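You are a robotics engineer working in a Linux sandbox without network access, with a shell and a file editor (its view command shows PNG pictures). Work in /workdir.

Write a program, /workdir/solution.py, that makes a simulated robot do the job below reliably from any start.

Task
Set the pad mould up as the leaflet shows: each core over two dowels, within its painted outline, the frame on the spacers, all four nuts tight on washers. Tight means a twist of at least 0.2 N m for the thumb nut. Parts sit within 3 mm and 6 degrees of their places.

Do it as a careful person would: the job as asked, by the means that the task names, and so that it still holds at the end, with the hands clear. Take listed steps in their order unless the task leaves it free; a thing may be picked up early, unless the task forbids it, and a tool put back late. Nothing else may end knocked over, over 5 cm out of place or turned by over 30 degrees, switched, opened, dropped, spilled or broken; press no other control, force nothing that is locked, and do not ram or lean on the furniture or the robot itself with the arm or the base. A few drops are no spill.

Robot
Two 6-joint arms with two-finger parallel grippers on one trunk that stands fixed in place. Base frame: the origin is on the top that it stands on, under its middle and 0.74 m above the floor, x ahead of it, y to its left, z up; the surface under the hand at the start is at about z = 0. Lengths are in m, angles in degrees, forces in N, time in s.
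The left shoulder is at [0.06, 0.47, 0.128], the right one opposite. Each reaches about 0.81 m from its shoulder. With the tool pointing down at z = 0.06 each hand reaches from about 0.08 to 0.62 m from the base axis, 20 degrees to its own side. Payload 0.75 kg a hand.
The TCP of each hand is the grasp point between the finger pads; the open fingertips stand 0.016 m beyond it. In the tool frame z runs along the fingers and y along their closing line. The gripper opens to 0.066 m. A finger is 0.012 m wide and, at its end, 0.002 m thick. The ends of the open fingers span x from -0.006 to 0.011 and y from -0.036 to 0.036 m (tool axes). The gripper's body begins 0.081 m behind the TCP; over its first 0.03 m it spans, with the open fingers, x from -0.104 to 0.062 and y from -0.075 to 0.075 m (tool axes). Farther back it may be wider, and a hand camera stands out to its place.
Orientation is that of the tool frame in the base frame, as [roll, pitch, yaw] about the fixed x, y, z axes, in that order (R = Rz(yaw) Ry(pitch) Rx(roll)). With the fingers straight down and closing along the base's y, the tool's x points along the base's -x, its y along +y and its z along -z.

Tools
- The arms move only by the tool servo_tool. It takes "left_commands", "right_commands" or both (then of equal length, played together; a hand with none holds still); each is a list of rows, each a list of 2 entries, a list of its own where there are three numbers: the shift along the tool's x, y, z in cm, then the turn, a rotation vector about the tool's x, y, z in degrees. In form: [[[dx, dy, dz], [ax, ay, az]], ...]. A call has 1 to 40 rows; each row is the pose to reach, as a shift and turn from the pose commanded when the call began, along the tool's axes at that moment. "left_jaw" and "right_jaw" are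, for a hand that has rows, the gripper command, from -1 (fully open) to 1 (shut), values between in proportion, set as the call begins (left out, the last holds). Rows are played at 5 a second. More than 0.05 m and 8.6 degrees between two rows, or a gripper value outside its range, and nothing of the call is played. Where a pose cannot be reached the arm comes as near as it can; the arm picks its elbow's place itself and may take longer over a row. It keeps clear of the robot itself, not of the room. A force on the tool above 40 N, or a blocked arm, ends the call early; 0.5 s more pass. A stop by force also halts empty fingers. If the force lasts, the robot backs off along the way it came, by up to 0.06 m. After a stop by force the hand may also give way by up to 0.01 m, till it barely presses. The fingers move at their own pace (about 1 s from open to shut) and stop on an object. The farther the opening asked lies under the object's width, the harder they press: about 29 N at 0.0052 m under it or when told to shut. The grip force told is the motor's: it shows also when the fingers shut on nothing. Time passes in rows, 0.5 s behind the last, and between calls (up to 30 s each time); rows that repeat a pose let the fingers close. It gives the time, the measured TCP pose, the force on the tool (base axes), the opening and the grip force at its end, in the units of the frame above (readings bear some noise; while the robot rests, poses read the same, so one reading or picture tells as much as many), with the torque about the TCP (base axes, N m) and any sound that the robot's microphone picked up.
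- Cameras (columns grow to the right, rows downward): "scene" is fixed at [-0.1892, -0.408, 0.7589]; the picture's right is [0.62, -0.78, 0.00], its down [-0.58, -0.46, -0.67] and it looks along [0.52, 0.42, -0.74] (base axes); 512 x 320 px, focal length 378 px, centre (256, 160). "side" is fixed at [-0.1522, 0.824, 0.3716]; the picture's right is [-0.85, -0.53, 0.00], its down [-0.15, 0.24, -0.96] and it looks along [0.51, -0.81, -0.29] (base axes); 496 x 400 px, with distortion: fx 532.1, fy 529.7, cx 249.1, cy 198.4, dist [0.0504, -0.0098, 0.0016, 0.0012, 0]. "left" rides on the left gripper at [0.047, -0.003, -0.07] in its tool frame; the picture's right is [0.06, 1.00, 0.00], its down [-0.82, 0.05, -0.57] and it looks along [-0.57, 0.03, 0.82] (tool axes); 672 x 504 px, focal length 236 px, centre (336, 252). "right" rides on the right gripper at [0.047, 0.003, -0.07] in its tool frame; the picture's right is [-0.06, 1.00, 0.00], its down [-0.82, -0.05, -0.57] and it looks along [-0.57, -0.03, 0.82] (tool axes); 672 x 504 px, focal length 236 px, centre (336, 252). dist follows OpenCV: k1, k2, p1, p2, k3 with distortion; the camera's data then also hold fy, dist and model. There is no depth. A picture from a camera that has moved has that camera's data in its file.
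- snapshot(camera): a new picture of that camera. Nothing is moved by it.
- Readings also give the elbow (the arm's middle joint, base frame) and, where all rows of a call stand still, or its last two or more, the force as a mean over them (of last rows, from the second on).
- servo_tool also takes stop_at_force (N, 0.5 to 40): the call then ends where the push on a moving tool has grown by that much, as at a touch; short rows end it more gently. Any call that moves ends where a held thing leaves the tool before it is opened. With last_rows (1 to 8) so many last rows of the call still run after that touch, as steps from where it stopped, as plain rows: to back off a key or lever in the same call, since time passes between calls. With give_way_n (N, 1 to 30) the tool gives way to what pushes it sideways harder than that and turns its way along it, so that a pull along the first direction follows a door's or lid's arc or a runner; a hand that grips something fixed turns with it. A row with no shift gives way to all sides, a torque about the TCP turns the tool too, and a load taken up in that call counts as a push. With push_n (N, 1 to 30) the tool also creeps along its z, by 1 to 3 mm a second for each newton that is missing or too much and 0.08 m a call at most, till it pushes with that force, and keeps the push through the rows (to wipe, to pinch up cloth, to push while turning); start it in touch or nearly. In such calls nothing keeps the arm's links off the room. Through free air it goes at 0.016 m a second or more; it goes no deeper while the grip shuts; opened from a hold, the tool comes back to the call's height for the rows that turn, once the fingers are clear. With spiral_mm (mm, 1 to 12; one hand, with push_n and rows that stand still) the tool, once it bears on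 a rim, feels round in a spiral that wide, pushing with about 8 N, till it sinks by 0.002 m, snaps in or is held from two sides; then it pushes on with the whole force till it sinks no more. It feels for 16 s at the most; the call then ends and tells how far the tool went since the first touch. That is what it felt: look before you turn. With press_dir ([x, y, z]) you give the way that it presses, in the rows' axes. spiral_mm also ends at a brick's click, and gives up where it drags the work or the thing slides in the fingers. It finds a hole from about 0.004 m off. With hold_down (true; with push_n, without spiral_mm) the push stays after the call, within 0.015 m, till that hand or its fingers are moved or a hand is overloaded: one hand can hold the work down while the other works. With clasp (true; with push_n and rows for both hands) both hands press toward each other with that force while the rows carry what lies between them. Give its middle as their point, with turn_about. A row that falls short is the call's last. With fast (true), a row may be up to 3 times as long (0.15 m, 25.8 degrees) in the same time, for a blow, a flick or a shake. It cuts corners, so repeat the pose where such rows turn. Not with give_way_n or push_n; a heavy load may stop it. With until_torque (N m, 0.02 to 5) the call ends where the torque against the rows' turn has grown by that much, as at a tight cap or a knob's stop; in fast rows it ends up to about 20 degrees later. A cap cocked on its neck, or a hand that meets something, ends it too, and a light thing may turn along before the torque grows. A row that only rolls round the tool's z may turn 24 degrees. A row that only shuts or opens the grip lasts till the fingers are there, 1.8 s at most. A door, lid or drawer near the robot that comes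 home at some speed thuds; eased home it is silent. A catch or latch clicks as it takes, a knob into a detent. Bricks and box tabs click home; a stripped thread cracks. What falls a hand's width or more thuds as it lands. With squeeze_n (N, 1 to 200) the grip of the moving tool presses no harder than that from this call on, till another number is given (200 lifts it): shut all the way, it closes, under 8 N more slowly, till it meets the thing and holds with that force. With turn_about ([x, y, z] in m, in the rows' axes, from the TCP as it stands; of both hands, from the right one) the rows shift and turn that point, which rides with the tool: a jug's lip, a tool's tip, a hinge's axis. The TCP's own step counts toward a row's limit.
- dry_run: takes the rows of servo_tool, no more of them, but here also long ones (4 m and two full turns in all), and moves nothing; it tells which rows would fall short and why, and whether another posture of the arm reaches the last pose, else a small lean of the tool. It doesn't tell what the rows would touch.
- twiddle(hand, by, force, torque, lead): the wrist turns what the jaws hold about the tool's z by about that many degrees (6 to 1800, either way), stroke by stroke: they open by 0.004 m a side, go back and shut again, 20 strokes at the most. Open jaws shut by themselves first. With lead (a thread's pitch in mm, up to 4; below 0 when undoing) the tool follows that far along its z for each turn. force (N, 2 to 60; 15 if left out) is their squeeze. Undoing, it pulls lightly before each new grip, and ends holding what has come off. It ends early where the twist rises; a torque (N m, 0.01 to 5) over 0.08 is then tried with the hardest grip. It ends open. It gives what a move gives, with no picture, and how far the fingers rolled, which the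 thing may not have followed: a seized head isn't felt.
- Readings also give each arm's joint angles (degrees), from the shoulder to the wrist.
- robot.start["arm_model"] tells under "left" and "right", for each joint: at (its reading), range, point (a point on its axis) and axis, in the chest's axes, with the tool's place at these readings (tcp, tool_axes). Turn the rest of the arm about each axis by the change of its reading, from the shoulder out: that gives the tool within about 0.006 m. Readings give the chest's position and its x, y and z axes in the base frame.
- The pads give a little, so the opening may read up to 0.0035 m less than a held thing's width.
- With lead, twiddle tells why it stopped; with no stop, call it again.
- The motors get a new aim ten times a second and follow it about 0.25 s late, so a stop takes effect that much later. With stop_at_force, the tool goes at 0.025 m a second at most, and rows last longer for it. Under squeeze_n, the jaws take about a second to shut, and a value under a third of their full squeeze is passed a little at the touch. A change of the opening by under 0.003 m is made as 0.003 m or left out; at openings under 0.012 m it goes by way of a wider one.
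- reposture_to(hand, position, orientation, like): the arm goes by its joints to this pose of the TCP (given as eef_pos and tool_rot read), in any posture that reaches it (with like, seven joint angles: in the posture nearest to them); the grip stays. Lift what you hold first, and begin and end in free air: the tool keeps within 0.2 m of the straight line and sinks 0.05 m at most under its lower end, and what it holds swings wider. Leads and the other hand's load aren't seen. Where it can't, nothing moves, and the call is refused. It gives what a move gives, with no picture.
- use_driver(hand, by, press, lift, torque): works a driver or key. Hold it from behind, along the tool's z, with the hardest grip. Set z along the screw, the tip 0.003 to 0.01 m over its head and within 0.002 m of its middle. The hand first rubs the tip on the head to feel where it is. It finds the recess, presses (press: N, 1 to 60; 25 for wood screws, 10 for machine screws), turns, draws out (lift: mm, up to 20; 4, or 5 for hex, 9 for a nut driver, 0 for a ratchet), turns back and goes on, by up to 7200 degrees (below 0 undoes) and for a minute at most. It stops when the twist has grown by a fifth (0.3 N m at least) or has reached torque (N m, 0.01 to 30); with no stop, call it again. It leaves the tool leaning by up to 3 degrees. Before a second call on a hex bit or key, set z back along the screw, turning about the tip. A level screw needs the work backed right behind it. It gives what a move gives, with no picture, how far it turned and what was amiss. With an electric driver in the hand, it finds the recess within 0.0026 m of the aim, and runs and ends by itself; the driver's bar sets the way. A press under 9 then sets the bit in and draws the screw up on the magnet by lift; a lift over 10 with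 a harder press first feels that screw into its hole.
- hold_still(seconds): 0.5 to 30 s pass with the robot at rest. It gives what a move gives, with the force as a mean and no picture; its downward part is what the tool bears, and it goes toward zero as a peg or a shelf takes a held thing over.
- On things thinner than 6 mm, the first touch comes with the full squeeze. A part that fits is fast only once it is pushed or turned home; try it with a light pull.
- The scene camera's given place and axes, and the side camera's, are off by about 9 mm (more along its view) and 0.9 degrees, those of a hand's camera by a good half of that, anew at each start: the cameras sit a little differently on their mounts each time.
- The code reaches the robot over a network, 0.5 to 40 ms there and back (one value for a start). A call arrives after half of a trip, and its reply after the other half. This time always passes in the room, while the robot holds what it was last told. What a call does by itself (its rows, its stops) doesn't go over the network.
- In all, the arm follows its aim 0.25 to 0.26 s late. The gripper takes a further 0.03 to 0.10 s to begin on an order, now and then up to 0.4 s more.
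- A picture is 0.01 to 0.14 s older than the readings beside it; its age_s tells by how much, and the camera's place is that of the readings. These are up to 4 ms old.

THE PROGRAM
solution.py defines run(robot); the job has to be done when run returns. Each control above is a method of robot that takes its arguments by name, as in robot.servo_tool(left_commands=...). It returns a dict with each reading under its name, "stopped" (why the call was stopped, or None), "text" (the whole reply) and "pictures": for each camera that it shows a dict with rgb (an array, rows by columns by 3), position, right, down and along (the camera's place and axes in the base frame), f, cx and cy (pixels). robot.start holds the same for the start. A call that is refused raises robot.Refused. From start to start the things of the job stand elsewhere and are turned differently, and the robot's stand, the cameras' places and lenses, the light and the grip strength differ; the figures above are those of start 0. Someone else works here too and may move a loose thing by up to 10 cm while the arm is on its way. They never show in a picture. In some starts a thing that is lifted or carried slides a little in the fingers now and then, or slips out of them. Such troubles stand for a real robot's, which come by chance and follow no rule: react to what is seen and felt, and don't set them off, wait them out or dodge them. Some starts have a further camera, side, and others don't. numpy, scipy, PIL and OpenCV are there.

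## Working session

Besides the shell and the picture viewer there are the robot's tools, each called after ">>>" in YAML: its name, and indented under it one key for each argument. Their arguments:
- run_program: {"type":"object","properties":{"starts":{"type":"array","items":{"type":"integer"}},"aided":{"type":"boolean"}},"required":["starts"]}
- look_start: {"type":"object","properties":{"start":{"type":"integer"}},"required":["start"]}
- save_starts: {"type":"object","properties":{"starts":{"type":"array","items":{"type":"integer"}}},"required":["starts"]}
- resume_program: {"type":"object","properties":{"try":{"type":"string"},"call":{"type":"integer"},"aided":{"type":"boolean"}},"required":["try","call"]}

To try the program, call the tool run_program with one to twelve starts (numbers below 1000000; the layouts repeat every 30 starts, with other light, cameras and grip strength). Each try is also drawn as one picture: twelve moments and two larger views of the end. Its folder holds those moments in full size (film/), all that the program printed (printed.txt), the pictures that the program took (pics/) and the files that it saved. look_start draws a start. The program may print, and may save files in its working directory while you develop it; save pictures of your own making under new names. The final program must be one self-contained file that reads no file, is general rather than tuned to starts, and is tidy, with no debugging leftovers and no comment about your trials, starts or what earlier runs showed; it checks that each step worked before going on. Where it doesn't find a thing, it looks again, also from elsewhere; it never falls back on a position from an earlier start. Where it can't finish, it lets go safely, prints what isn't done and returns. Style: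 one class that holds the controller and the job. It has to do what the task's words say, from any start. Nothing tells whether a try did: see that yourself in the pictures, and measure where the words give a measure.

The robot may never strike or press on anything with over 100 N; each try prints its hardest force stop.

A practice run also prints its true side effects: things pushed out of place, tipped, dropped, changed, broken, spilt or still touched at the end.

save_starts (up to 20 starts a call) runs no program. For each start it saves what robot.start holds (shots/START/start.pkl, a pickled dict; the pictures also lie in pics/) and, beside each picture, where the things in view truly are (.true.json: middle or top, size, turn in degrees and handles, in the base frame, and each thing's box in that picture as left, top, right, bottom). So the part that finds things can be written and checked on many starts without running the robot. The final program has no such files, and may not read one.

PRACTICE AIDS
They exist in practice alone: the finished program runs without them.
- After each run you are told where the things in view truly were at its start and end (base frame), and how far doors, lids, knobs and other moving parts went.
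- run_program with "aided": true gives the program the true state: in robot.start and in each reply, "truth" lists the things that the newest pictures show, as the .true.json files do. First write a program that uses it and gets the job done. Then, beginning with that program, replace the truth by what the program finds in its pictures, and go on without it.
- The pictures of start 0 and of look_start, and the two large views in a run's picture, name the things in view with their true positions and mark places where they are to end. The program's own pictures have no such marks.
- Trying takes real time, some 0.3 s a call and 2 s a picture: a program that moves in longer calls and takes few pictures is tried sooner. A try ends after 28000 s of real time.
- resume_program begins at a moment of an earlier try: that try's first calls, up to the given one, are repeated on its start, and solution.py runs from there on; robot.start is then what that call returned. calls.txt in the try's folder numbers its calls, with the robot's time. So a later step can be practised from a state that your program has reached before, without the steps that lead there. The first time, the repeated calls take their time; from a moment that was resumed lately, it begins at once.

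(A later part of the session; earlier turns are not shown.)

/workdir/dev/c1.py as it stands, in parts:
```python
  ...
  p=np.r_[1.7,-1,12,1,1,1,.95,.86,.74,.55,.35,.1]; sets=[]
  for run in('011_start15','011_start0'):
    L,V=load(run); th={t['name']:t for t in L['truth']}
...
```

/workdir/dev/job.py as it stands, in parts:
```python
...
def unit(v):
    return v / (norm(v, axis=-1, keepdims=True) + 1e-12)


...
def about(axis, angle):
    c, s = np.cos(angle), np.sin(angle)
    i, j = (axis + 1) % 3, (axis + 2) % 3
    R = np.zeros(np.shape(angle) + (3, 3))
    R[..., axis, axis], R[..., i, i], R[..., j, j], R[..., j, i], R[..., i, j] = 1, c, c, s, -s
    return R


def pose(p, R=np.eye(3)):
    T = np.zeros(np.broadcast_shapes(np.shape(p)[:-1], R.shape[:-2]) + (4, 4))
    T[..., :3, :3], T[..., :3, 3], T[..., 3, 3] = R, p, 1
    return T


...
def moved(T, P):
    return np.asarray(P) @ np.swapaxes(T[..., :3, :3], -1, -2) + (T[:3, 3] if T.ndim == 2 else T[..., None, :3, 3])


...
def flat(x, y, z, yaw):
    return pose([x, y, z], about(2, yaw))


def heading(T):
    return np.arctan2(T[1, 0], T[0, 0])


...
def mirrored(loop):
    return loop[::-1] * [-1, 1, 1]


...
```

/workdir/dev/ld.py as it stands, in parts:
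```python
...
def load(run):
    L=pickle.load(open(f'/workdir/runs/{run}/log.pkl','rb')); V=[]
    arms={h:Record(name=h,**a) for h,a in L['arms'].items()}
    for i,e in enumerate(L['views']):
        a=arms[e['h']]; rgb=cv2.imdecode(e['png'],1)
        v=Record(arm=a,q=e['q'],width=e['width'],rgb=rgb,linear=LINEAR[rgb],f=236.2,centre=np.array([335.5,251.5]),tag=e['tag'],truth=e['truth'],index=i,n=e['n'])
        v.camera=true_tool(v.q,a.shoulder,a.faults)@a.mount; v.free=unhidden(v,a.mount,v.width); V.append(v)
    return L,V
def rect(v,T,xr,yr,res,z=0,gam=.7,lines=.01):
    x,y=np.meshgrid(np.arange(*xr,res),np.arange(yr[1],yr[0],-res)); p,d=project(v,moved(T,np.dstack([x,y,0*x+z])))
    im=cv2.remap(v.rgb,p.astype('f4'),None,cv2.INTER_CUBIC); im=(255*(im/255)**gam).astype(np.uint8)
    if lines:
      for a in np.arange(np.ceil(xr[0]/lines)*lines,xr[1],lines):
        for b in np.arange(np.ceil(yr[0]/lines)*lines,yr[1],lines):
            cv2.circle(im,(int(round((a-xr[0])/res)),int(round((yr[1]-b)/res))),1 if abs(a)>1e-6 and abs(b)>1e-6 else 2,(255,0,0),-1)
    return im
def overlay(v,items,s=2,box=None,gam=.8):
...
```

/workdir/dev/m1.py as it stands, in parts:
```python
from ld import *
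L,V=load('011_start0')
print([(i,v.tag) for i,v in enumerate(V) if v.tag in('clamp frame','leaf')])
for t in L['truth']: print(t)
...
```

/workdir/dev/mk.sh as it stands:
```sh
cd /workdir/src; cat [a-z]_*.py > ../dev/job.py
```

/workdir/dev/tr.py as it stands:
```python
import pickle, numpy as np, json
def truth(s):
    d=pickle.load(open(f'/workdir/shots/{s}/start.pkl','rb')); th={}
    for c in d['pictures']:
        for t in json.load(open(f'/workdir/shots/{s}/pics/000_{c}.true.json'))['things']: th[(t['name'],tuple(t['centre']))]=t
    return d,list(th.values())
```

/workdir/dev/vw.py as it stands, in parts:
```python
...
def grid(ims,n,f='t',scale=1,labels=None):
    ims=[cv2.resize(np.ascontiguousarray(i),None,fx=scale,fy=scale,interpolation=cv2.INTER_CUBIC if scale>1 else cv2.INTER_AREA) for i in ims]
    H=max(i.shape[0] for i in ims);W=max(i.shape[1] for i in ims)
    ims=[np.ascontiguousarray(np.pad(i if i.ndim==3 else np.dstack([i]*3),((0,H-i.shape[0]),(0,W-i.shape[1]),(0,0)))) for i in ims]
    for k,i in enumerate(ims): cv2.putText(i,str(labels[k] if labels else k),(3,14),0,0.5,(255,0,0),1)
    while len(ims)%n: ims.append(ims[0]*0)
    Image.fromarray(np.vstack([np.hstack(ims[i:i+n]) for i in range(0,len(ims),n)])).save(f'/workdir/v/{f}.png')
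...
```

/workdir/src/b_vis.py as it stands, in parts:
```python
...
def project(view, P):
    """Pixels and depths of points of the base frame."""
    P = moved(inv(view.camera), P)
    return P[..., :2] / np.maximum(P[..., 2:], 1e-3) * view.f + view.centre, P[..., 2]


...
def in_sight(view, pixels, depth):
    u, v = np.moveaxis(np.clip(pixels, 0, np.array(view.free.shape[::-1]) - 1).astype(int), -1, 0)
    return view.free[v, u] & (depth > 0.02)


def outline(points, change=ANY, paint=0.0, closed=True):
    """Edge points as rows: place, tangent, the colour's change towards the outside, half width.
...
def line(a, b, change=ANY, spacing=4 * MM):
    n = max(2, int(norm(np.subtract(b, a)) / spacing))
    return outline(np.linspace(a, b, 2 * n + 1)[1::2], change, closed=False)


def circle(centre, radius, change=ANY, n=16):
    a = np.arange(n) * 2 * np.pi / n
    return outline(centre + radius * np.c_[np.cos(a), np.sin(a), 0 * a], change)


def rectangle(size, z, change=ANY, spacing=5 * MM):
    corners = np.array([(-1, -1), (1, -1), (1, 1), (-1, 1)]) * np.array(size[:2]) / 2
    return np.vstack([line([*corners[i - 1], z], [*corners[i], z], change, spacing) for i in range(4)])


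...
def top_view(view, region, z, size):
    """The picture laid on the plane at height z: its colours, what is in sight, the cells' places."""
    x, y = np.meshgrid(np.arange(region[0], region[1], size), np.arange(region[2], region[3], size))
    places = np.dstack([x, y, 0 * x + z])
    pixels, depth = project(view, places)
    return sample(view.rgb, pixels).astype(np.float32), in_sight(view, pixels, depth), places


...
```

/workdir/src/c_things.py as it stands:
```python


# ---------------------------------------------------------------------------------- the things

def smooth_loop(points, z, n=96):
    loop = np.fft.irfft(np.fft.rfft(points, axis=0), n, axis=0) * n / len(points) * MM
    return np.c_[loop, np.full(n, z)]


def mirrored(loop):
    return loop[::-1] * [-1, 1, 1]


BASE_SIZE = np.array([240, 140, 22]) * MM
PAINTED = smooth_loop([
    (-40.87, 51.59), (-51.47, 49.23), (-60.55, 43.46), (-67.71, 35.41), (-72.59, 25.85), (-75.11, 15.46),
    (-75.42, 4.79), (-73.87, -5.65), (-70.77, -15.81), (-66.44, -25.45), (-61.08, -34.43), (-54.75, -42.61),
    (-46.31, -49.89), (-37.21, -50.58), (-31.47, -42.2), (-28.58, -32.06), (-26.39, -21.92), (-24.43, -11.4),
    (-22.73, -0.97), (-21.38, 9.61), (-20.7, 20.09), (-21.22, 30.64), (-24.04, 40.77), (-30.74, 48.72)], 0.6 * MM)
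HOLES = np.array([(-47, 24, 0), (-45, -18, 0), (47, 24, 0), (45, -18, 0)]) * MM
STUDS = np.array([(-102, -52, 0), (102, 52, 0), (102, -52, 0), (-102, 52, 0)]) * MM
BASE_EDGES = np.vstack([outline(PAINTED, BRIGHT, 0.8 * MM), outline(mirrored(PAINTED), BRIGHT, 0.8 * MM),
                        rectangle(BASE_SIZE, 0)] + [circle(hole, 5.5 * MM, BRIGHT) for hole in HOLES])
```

View /workdir/v/t.png

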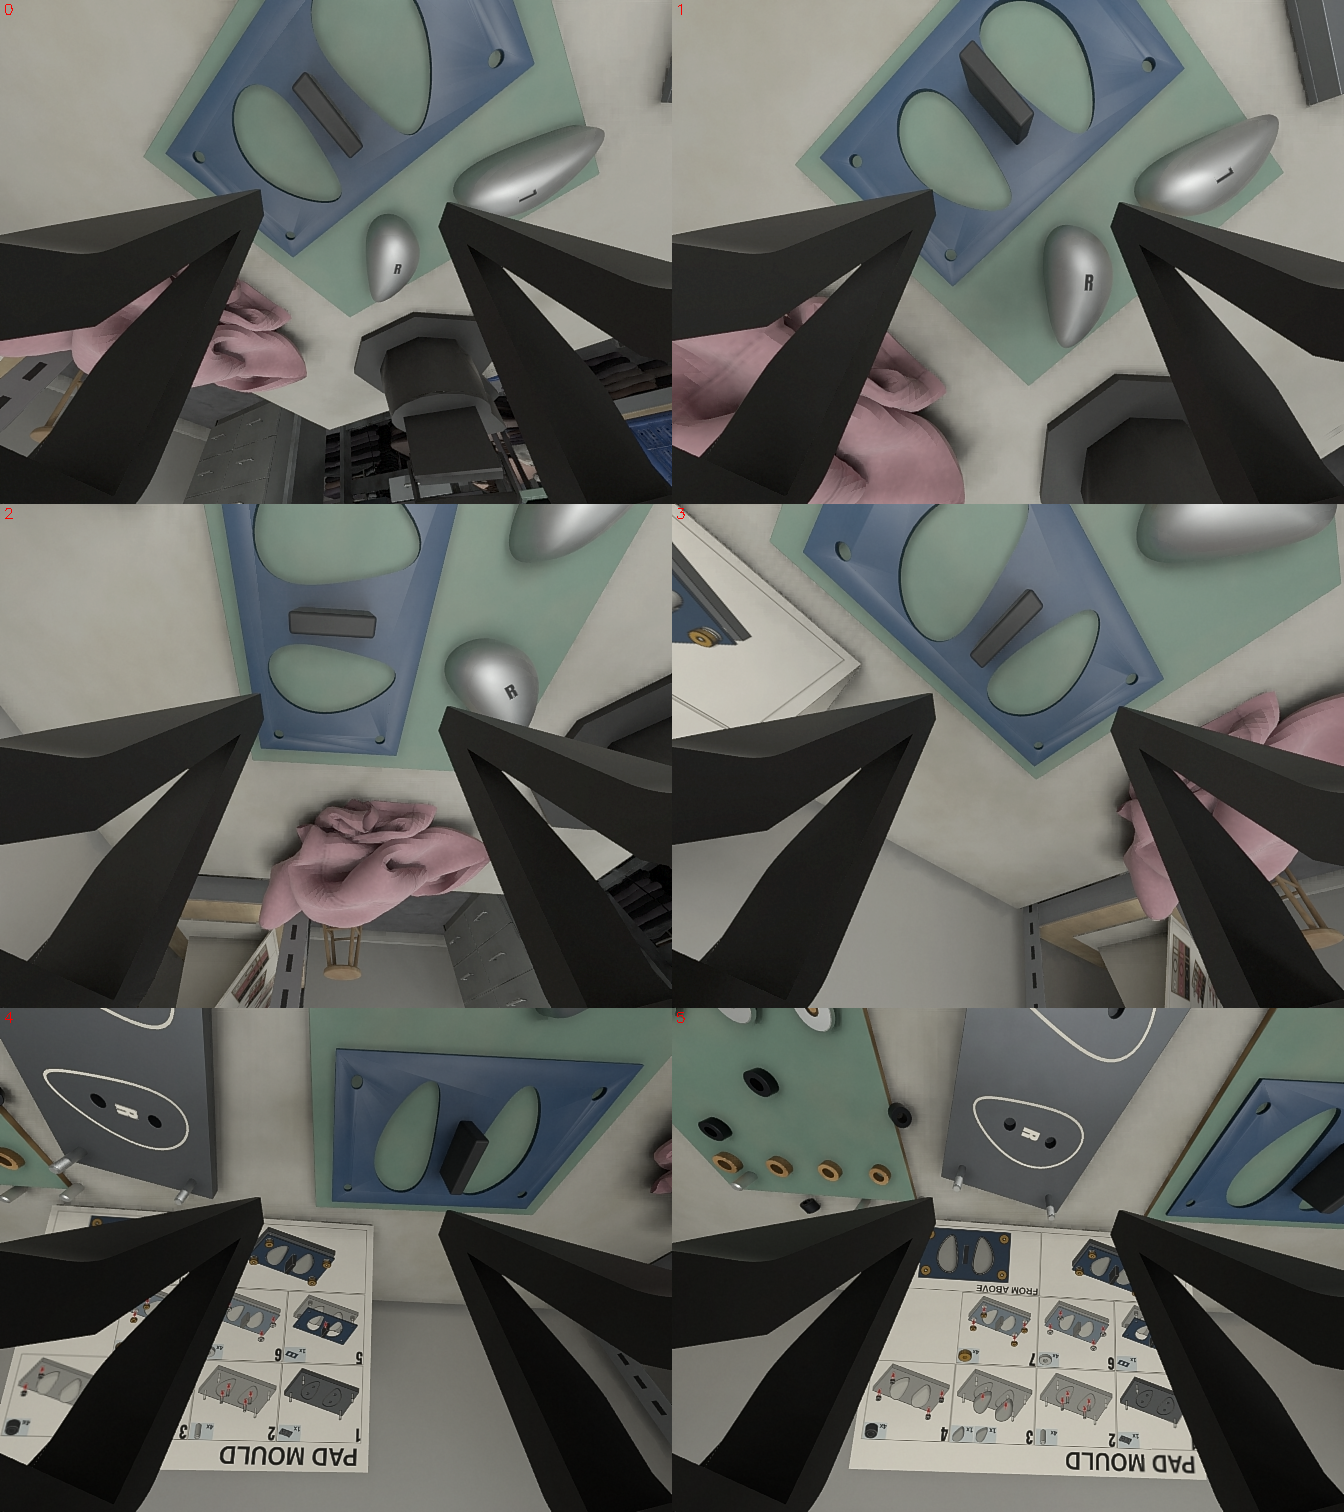

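```bash
cd /workdir/dev; cat > m2.py <<'E'
from ld import *
nrm=np.cross(outline(PAINTED)[:,3:6],UP)
def edges(p,eye=None):
    t,off,r,hx,hy,hz=np.array(p[:6])*MM
    W=(PAINTED+nrm*off)*[1,1,0]+[0,0,t]
    E=[outline(W),outline(mirrored(W)),rectangle((.24,.14),t)]+[circle(s+[0,0,t],r) for s in STUDS]
    return np.vstack(E)
ims=[]
for run in('011_start0','011_start15'):
    L,V=load(run); th={t['name']:t for t in L['truth']}; t=th['clamp frame']
    F=[v for v in V if v.tag=='clamp frame']
    for tk in (3,4,5,6):
      for off in (0,1,2,3):
        E=edges([tk,off,5,0,0,0])
        r=max([fit(F,lambda e:E,flat(*t['centre'][:2],.008,t['yaw']*DEG+a),[.01,.01,1e-4,.01,.01,.2],(12,8,5,3,2)) for a in(0,np.pi)],key=lambda r:r.score)
        print(tk,off,'%.2f'%r.score,end=' | ')
    print(r.pose[:3,3]*1000,heading(r.pose)/DEG)
    if run=='011_start0':
      for k in (2,4):
        T=fit([F[k]],lambda e:edges([5,2,5,0,0,0]),r.pose,[.002]*3+[.01]*3).pose
        ims.append(rect(F[k],T,(-.135,.135),(-.085,.085),.00025,z=.005))
grid(ims,1)
E
python m2.py
```

```text
3 0 0.31 | 3 1 0.38 | 3 2 0.47 | 3 3 0.35 | 4 0 0.38 | 4 1 0.42 | 4 2 0.55 | 4 3 0.35 | 5 0 0.42 | 5 1 0.43 | 5 2 0.58 | 5 3 0.35 | 6 0 0.40 | 6 1 0.42 | 6 2 0.57 | 6 3 0.38 | [406.41 361.71   7.54] -88.41672034657385
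3 0 0.27 | 3 1 0.39 | 3 2 0.38 | 3 3 0.31 | 4 0 0.33 | 4 1 0.41 | 4 2 0.35 | 4 3 0.36 | 5 0 0.37 | 5 1 0.40 | 5 2 0.57 | 5 3 0.37 | 6 0 0.47 | 6 1 0.42 | 6 2 0.65 | 6 3 0.42 | [409.95 392.7    8.24] -90.2050400018997
```

View /workdir/v/t.png

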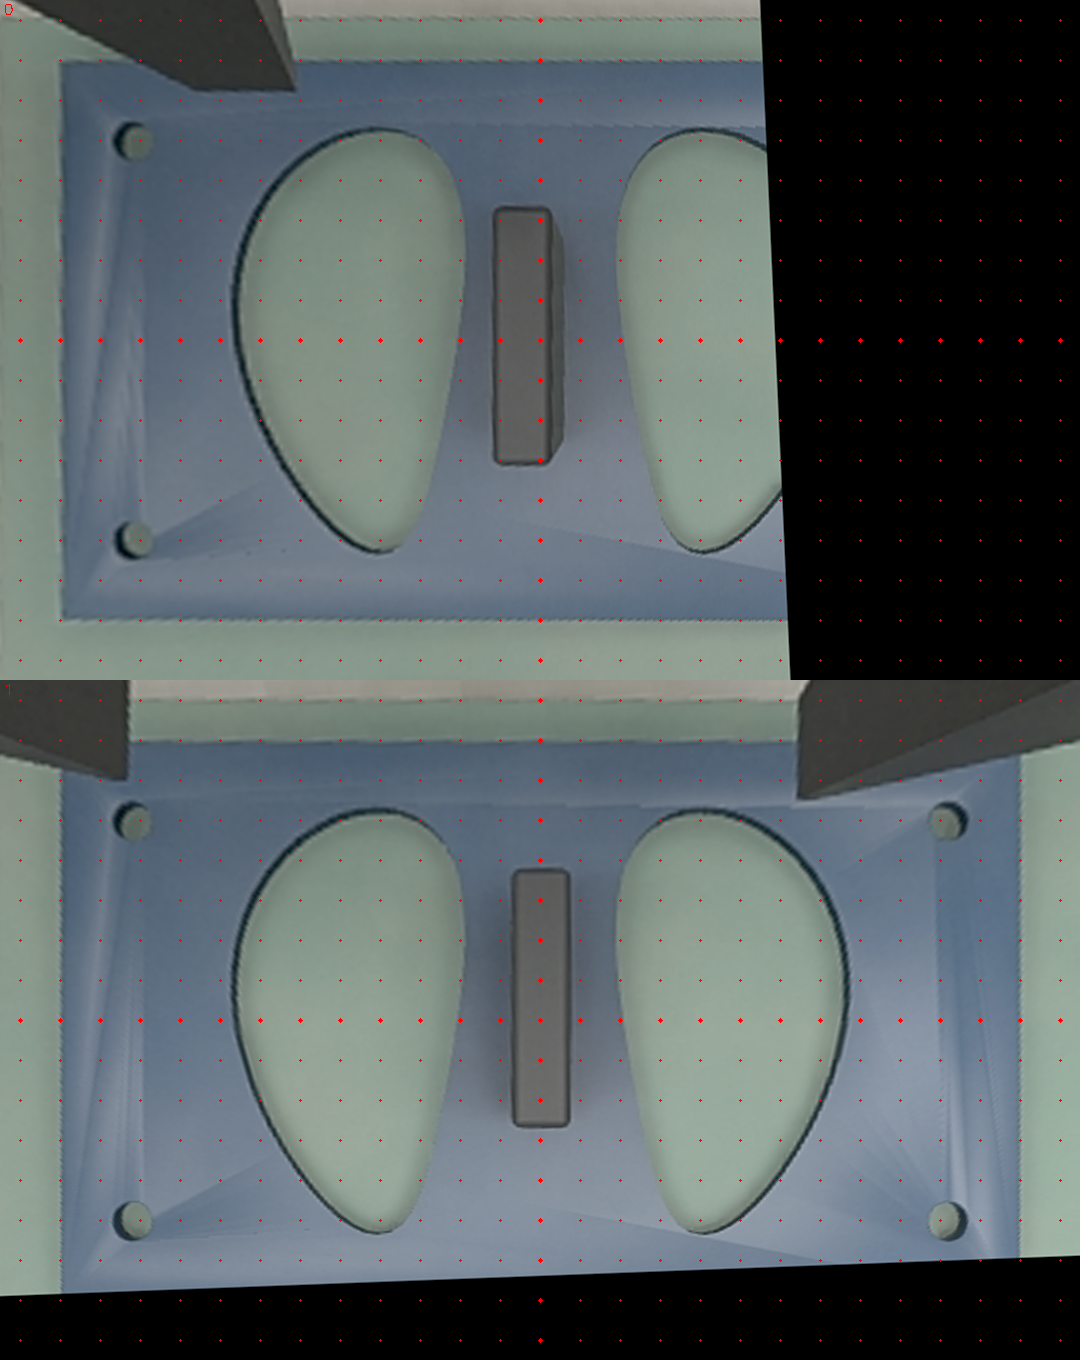

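```bash
cd /workdir/dev; cat > m3.py <<'E'
from ld import *
nrm=np.cross(outline(PAINTED)[:,3:6],UP)
def edges(p):
    t,off,r,sx,sy,hx,hy,hz,cy=np.array(p)*MM
    W=(PAINTED+nrm*off)*[1,1,0]+[0,0,t]
    H=np.vstack([line([*a,hz],[*b,hz],ANY,.003) for a,b in [((-hx,-hy+cy+.002),(-hx,hy+cy-.002)),((hx,-hy+cy+.002),(hx,hy+cy-.002)),((-hx+.002,hy+cy),(hx-.002,hy+cy)),((-hx+.002,cy-hy),(hx-.002,cy-hy))]]) if 0 else None
    E=[outline(W),outline(mirrored(W)),rectangle((.24,.14),t)]+[circle(np.array([a*sx,b*sy,t]),r) for a in(-1,1) for b in(-1,1)]
    return np.vstack(E)
def handle(p):
    t,off,r,sx,sy,hx,hy,hz,cy=np.array(p)*MM
    return np.array([(a*hx,cy+b*hy,z) for a in(-1,1) for b in(-1,1) for z in(t,hz)])
p=np.array([6,2,4.8,102,50,6,25,47,0.]); S=[]
for run in('011_start0','011_start15'):
    L,V=load(run); th={t['name']:t for t in L['truth']}; t=th['clamp frame']
    F=[v for v in V if v.tag=='clamp frame']; E=edges(p)
    r=max([fit(F,lambda e:E,flat(*t['centre'][:2],.008,t['yaw']*DEG+a),[.01,.01,1e-4,.01,.01,.2],(12,8,5,3,2)) for a in(0,np.pi)],key=lambda r:r.score)
    S+=[(v,fit([v],lambda e:E,r.pose,[.002]*3+[.01]*3).pose) for v in F]
    print(r.pose[:3,3],heading(r.pose)/DEG,t)
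ims=[overlay(v,[(T,E),(T,np.c_[handle(p)])],4,(T[:3,3]+[0,0,.025],70)) for v,T in S[:9:2]+S[9::3]][:6]
ims2=[]
L,V=load('011_start0'); B=L['base']
for v in V[:16]:
    r=fit([v],lambda e:BASE_EDGES,B,[.002]*3+[.01]*3)
    for s in STUDS:
        u,d=project(v,moved(r.pose,s+[0,0,.02]))
        if in_sight(v,u,d) and d<.16 and 40<u[0]<630 and 40<u[1]:
            ims2.append(overlay(v,[(r.pose,np.vstack([circle(s+[0,0,z],.004) for z in(0,.035)])),(r.pose,np.vstack([circle(s*[1,50/52,1]+[0,0,z],.004) for z in(0,.035)]))],7,(moved(r.pose,s+[0,0,.02]),40)))
print(len(ims2))
grid(ims[:6]+ims2[:6],4,scale=.65)
E
python m3.py
```

```text
[0.41 0.36 0.01] -88.58588889427892 {'name': 'clamp frame', 'centre': [0.403, 0.362, 0.032], 'size': [0.24, 0.14, 0.047], 'yaw': -88.0, 'tilt': 0, 'foot_top_z': [0.008, 0.055]}
[0.41 0.39 0.01] -90.33025128241061 {'name': 'clamp frame', 'centre': [0.407, 0.395, 0.032], 'size': [0.24, 0.14, 0.047], 'yaw': -90.0, 'tilt': 0, 'foot_top_z': [0.008, 0.055]}
3
```

View /workdir/v/t.png

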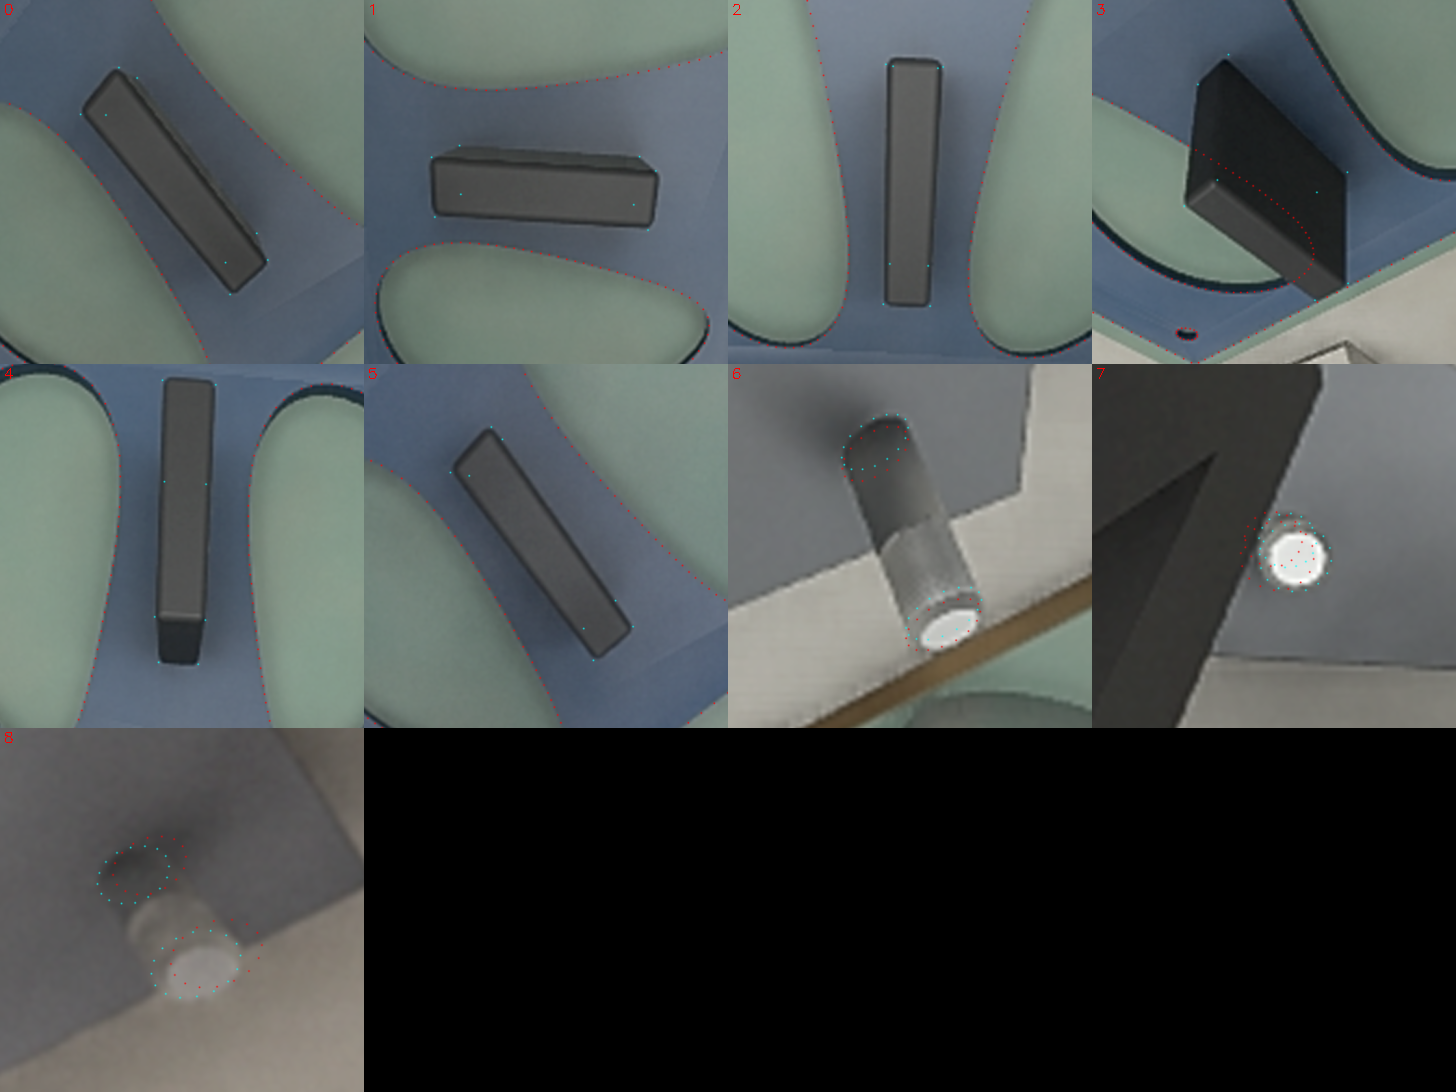

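```bash
cd /workdir/dev; sed -i 's/^STUDS = .*/STUDS = np.array([(-102, -50, 0), (102, 50, 0), (102, -50, 0), (-102, 50, 0)]) * MM/' ../src/c_things.py; sh mk.sh; cat > m4.py <<'E'
from ld import *
from tr import truth
import collections
C=collections.defaultdict(list)
for s in range(30):
    d,th=truth(s)
    for t in th:
        if t['name'] in('thumb nut','spacer sleeve','dowel pin','thick washer'): C[t['name']].append((t['tilt'],round(t['centre'][2]*1000)))
for k,v in C.items(): print(k,sorted(collections.Counter(v).items()))
ims=[];lab=[]
for run in('011_start0','011_start15'):
    L,V=load(run); P=[v for v in V if v.tag=='parts']
    th={(t['name'],tuple(np.round(t['centre'],2))):t for v in P for t in v.truth}.values()
    for nm,n in (('thumb nut',3),('spacer sleeve',2),('dowel pin',2),('thick washer',1)):
      for t in sorted([t for t in th if t['name']==nm],key=lambda t:-t['tilt'])[:n]:
        c=np.array(t['centre']); ok=[v for v in P if in_sight(v,*project(v,c)) and (np.abs(project(v,c)[0]-[336,252])<[290,215]).all()]
        ok.sort(key=lambda v:project(v,c)[1])
        for v in ok[:2]: ims.append(overlay(v,[],3,(c,36))); lab.append('%s %d'%(nm[:7],t['tilt']))
grid(ims,8,labels=lab,scale=.85)
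E
python m4.py
```

```text
dowel pin [((0, 14), 19), ((0, 22), 83), ((81, 9), 1), ((90, 5), 16)]
spacer sleeve [((0, 6), 12), ((0, 14), 84), ((30, 9), 1), ((31, 10), 1), ((34, 9), 1), ((34, 10), 2), ((35, 10), 1), ((42, 10), 1), ((90, 8), 17)]
thick washer [((0, 18), 120)]
thumb nut [((46, 11), 1)]
```

View /workdir/v/t.png

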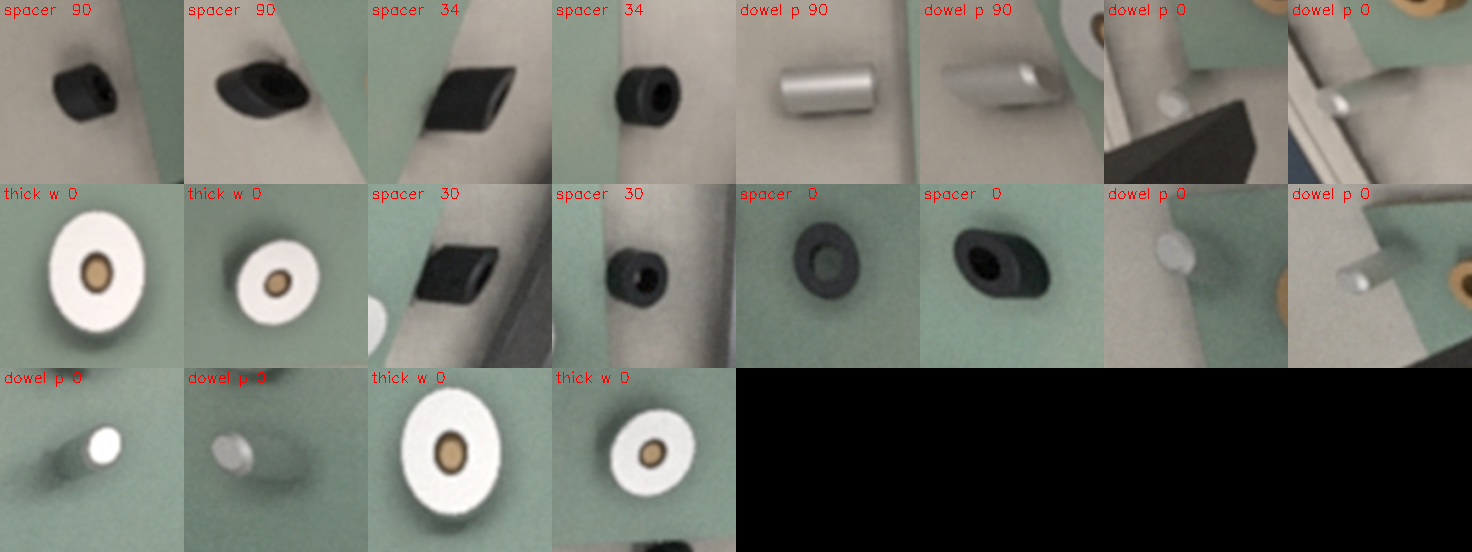

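```bash
cd /workdir/dev; cat > m5.py <<'E'
from ld import *
ims=[]
for run,ks in(('011_start0',(0,2,4,9)),('011_start15',(1,3,5,8))):
    L,V=load(run); P=[v for v in V if v.tag=='parts']
    ims+=[P[k].rgb[:340] for k in ks]
grid(ims,2)
E
python m5.py
```

```text
(no output)
```

View /workdir/v/t.png

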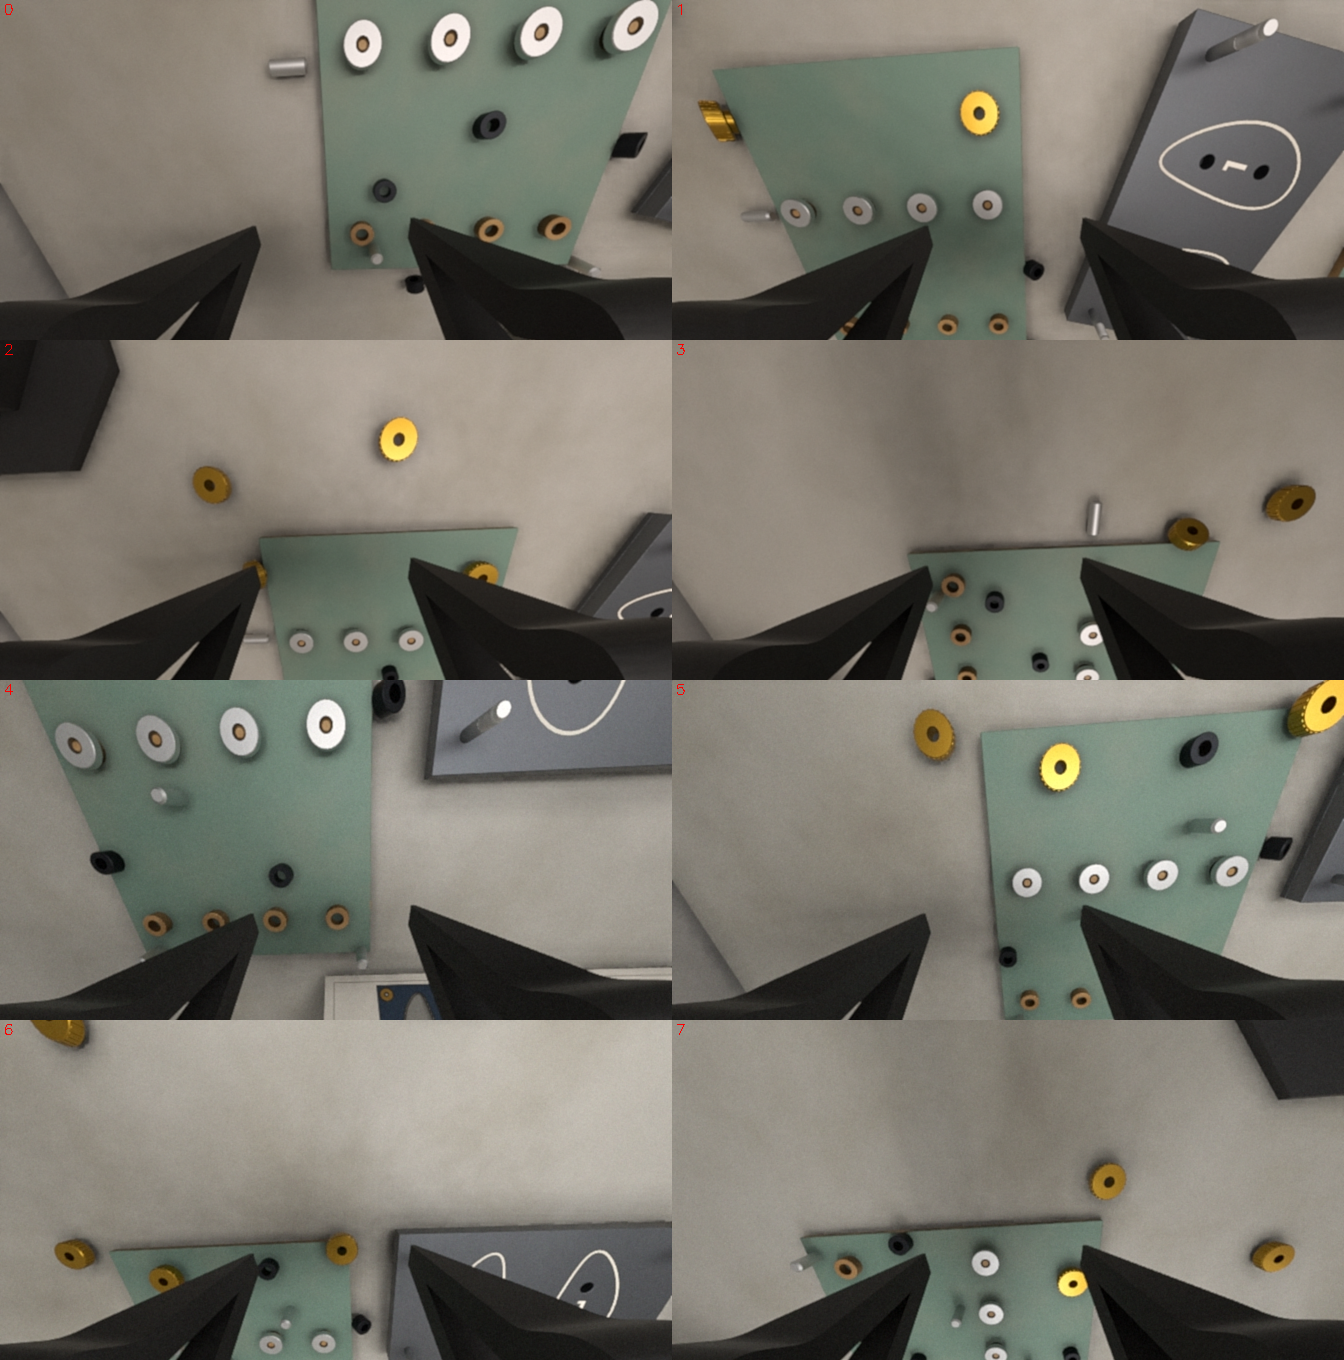

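```bash
cd /workdir/dev; cat > m6.py <<'E'
from ld import *
from tr import truth
for s in range(0,30,3):
    d,th=truth(s); W=sorted([t['centre'][:2] for t in th if t['name']=='thick washer'],key=lambda c:c[1]); print(s,W[0],W[-1],end=' | ')
ims=[]
for run in('011_start0','011_start15'):
    L,V=load(run); acc=[]
    for v in V:
        im,fr,pl=top_view(v,(0.05,.65,-.65,.65),.008,.001)
        ray=unit(pl-v.camera[:3,3]); fr&=ray[...,2]<-.4
        acc.append(np.where(fr[...,None],im,np.nan))
    M=np.nan_to_num(np.nanmedian(acc,0)).astype(np.uint8).transpose(1,0,2)[::-1,::-1].copy()
    for x in range(100,650,50):
        for y in range(-600,650,50): cv2.circle(M,(649-y,649-x),1 if x%100 or y%100 else 2,(255,0,0),-1)
    ims.append(M)
grid(ims,1)
E
python m6.py 2>/dev/null
```

```text
bash:  2661 Killed                     python m6.py 2> /dev/null
```

View /workdir/v/t.png

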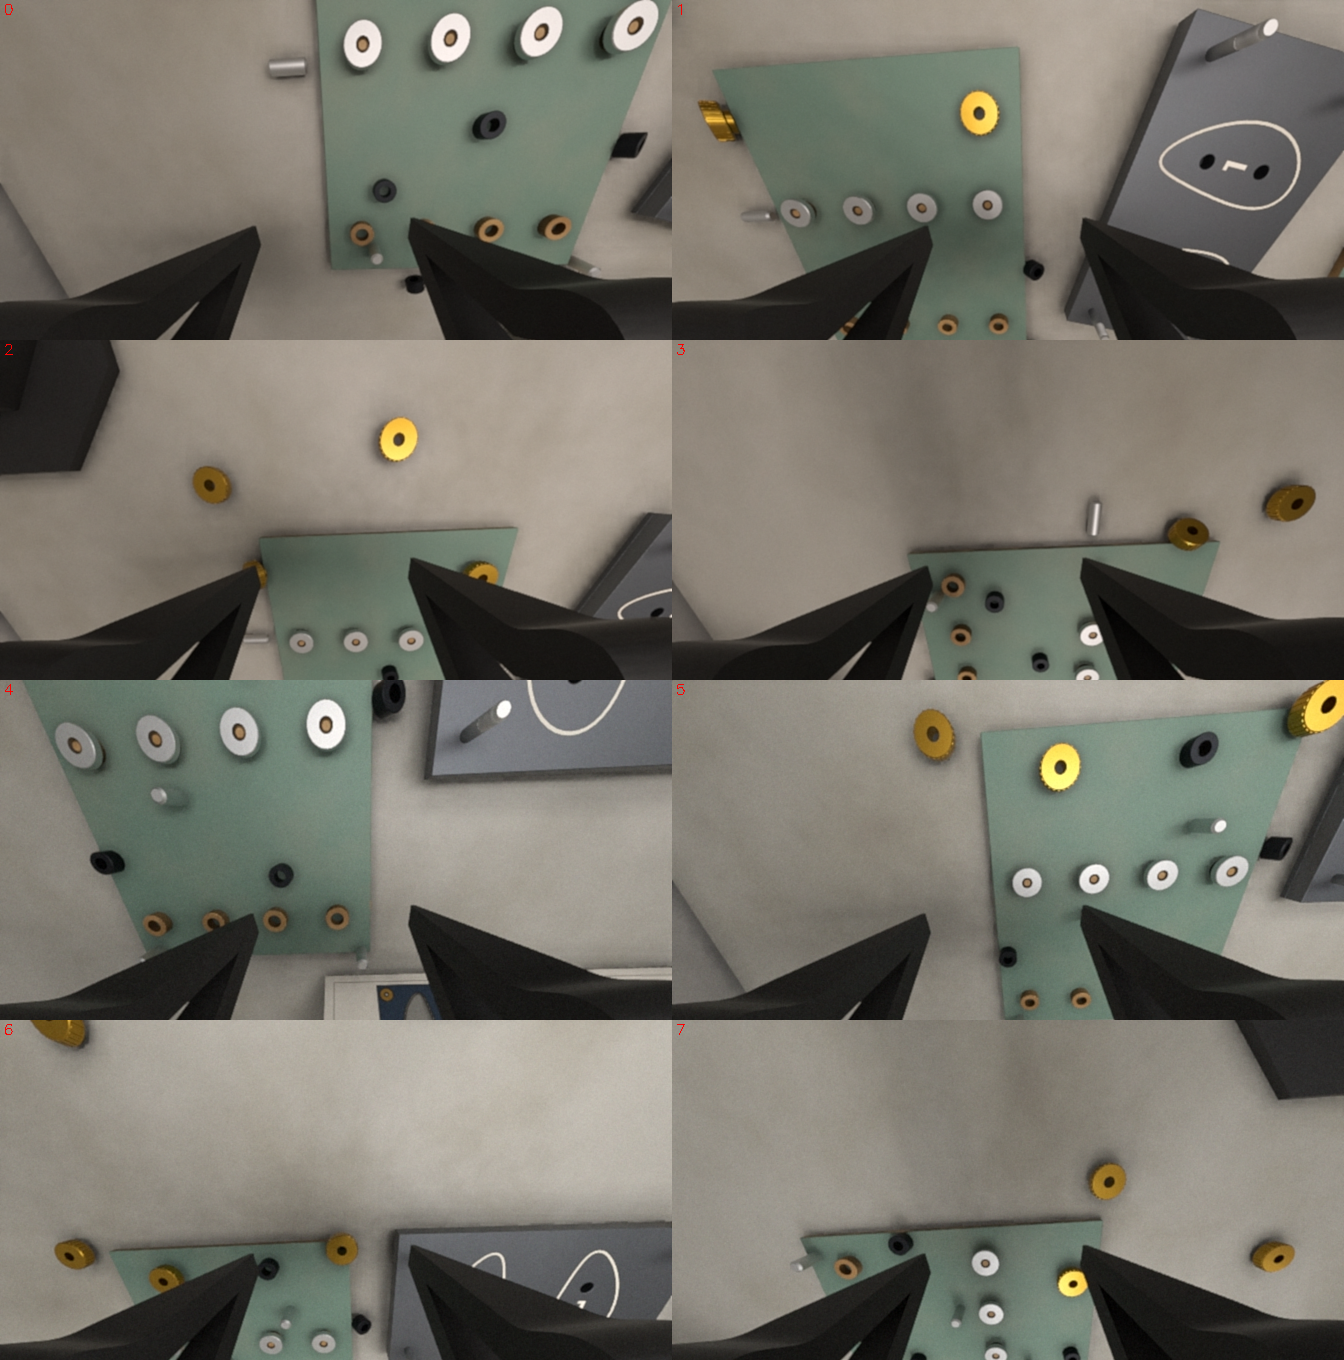

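```bash
cd /workdir/dev; cat /sys/fs/cgroup/memory.max; free -m | head -2; cat > m6.py <<'E'
from ld import *
from tr import truth
for s in range(0,30,3):
    d,th=truth(s); W=sorted([t['centre'][:2] for t in th if t['name']=='thick washer'],key=lambda c:c[1]); print(s,W[0],W[-1],end=' | ')
ims=[]
for run in('011_start0','011_start15'):
    L,V=load(run); acc=0;w=1e-30
    for v in V:
        im,fr,pl=top_view(v,(0.05,.65,-.65,.65),.008,.001)
        d=pl-v.camera[:3,3]; ray=unit(d); k=(fr*(np.maximum(-ray[...,2],0)/norm(d,axis=2)*.2)**8)[...,None]
        acc=acc+k*im; w=w+k
    M=(acc/w).astype(np.uint8).transpose(1,0,2)[::-1,::-1].copy()
    for x in range(100,650,50):
        for y in range(-600,650,50): cv2.circle(M,(649-y,649-x),1 if x%100 or y%100 else 2,(255,0,0),-1)
    ims.append(M); del L,V
grid(ims,1)
E
python m6.py
```

```text
               total        used        free      shared  buff/cache   available
Mem:            3984         244        3828          13          70        3739
0 [0.323, -0.261] [0.323, -0.099] | 3 [0.273, -0.261] [0.273, -0.099] | 6 [0.323, -0.261] [0.323, -0.099] | 9 [0.323, -0.254] [0.319, -0.092] | 12 [0.323, -0.261] [0.323, -0.099] | 15 [0.323, -0.261] [0.323, -0.099] | 18 [0.323, -0.261] [0.323, -0.099] | 21 [0.323, -0.261] [0.323, -0.099] | 24 [0.323, -0.261] [0.323, -0.099] | 27 [0.323, -0.261] [0.323, -0.099] | cat: /sys/fs/cgroup/memory.max: No such file or directory
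```

View /workdir/v/t.png

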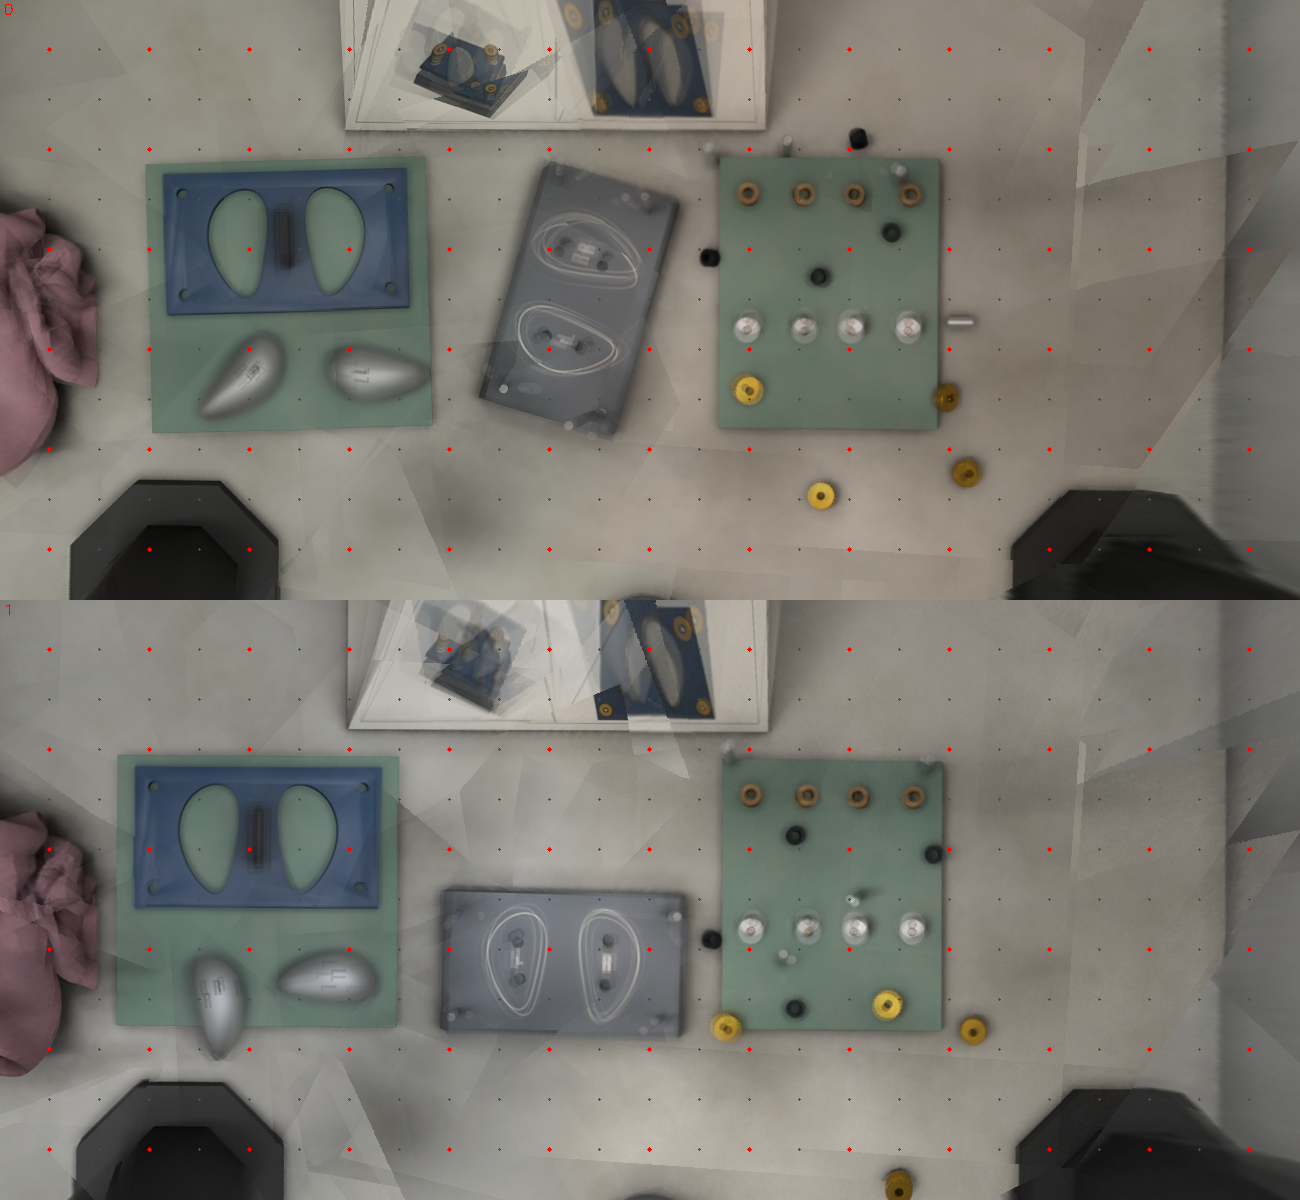

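```bash
cd /workdir/dev; cat > m7.py <<'E'
from ld import *
L,V=load('011_start0')
S=[v for v in V if v.tag=='leaf']
best=[]
for h in np.arange(.26,.32,.005):
  for a in (25,35,45):
    E=rectangle((h,.42),0,ANY,.01); E[:,0]+=h/2
    r=fit(S,lambda e:E,pose([.52,.095,.002],about(1,(a-90)*DEG)),[.01,.01,.003,.05,.2,.03],(20,12,8,5,3,2))
    best.append((r.score,h,r.pose))
s,h,T=max(best,key=lambda b:b[0]); print(s,h,T[:3,3]*1000,np.arccos(T[2,0])/DEG)
E=rectangle((h,.42),0,ANY,.01); E[:,0]+=h/2
ims=[overlay(v,[(T,E)],1) for v in S]
P=[v for v in V if v.tag=='parts']
cr=[]
for c in([.252,-.298,.012],[.259,-.098,.015]):
    c=np.array(c); ok=[v for v in V if in_sight(v,*project(v,c)) and (np.abs(project(v,c)[0]-[336,252])<[300,225]).all()]
    ok.sort(key=lambda v:project(v,c)[1]); cr+=[overlay(v,[],4,(c,28)) for v in ok[:6]]
ims+=[np.vstack([np.hstack(cr[i:i+3]),np.hstack(cr[i+3:i+6])]) for i in(0,6)]
grid(ims,2)
E
python m7.py
```

```text
0.868864075816969 0.30000000000000004 [520.39  94.51   7.24] 30.13120474531612
```

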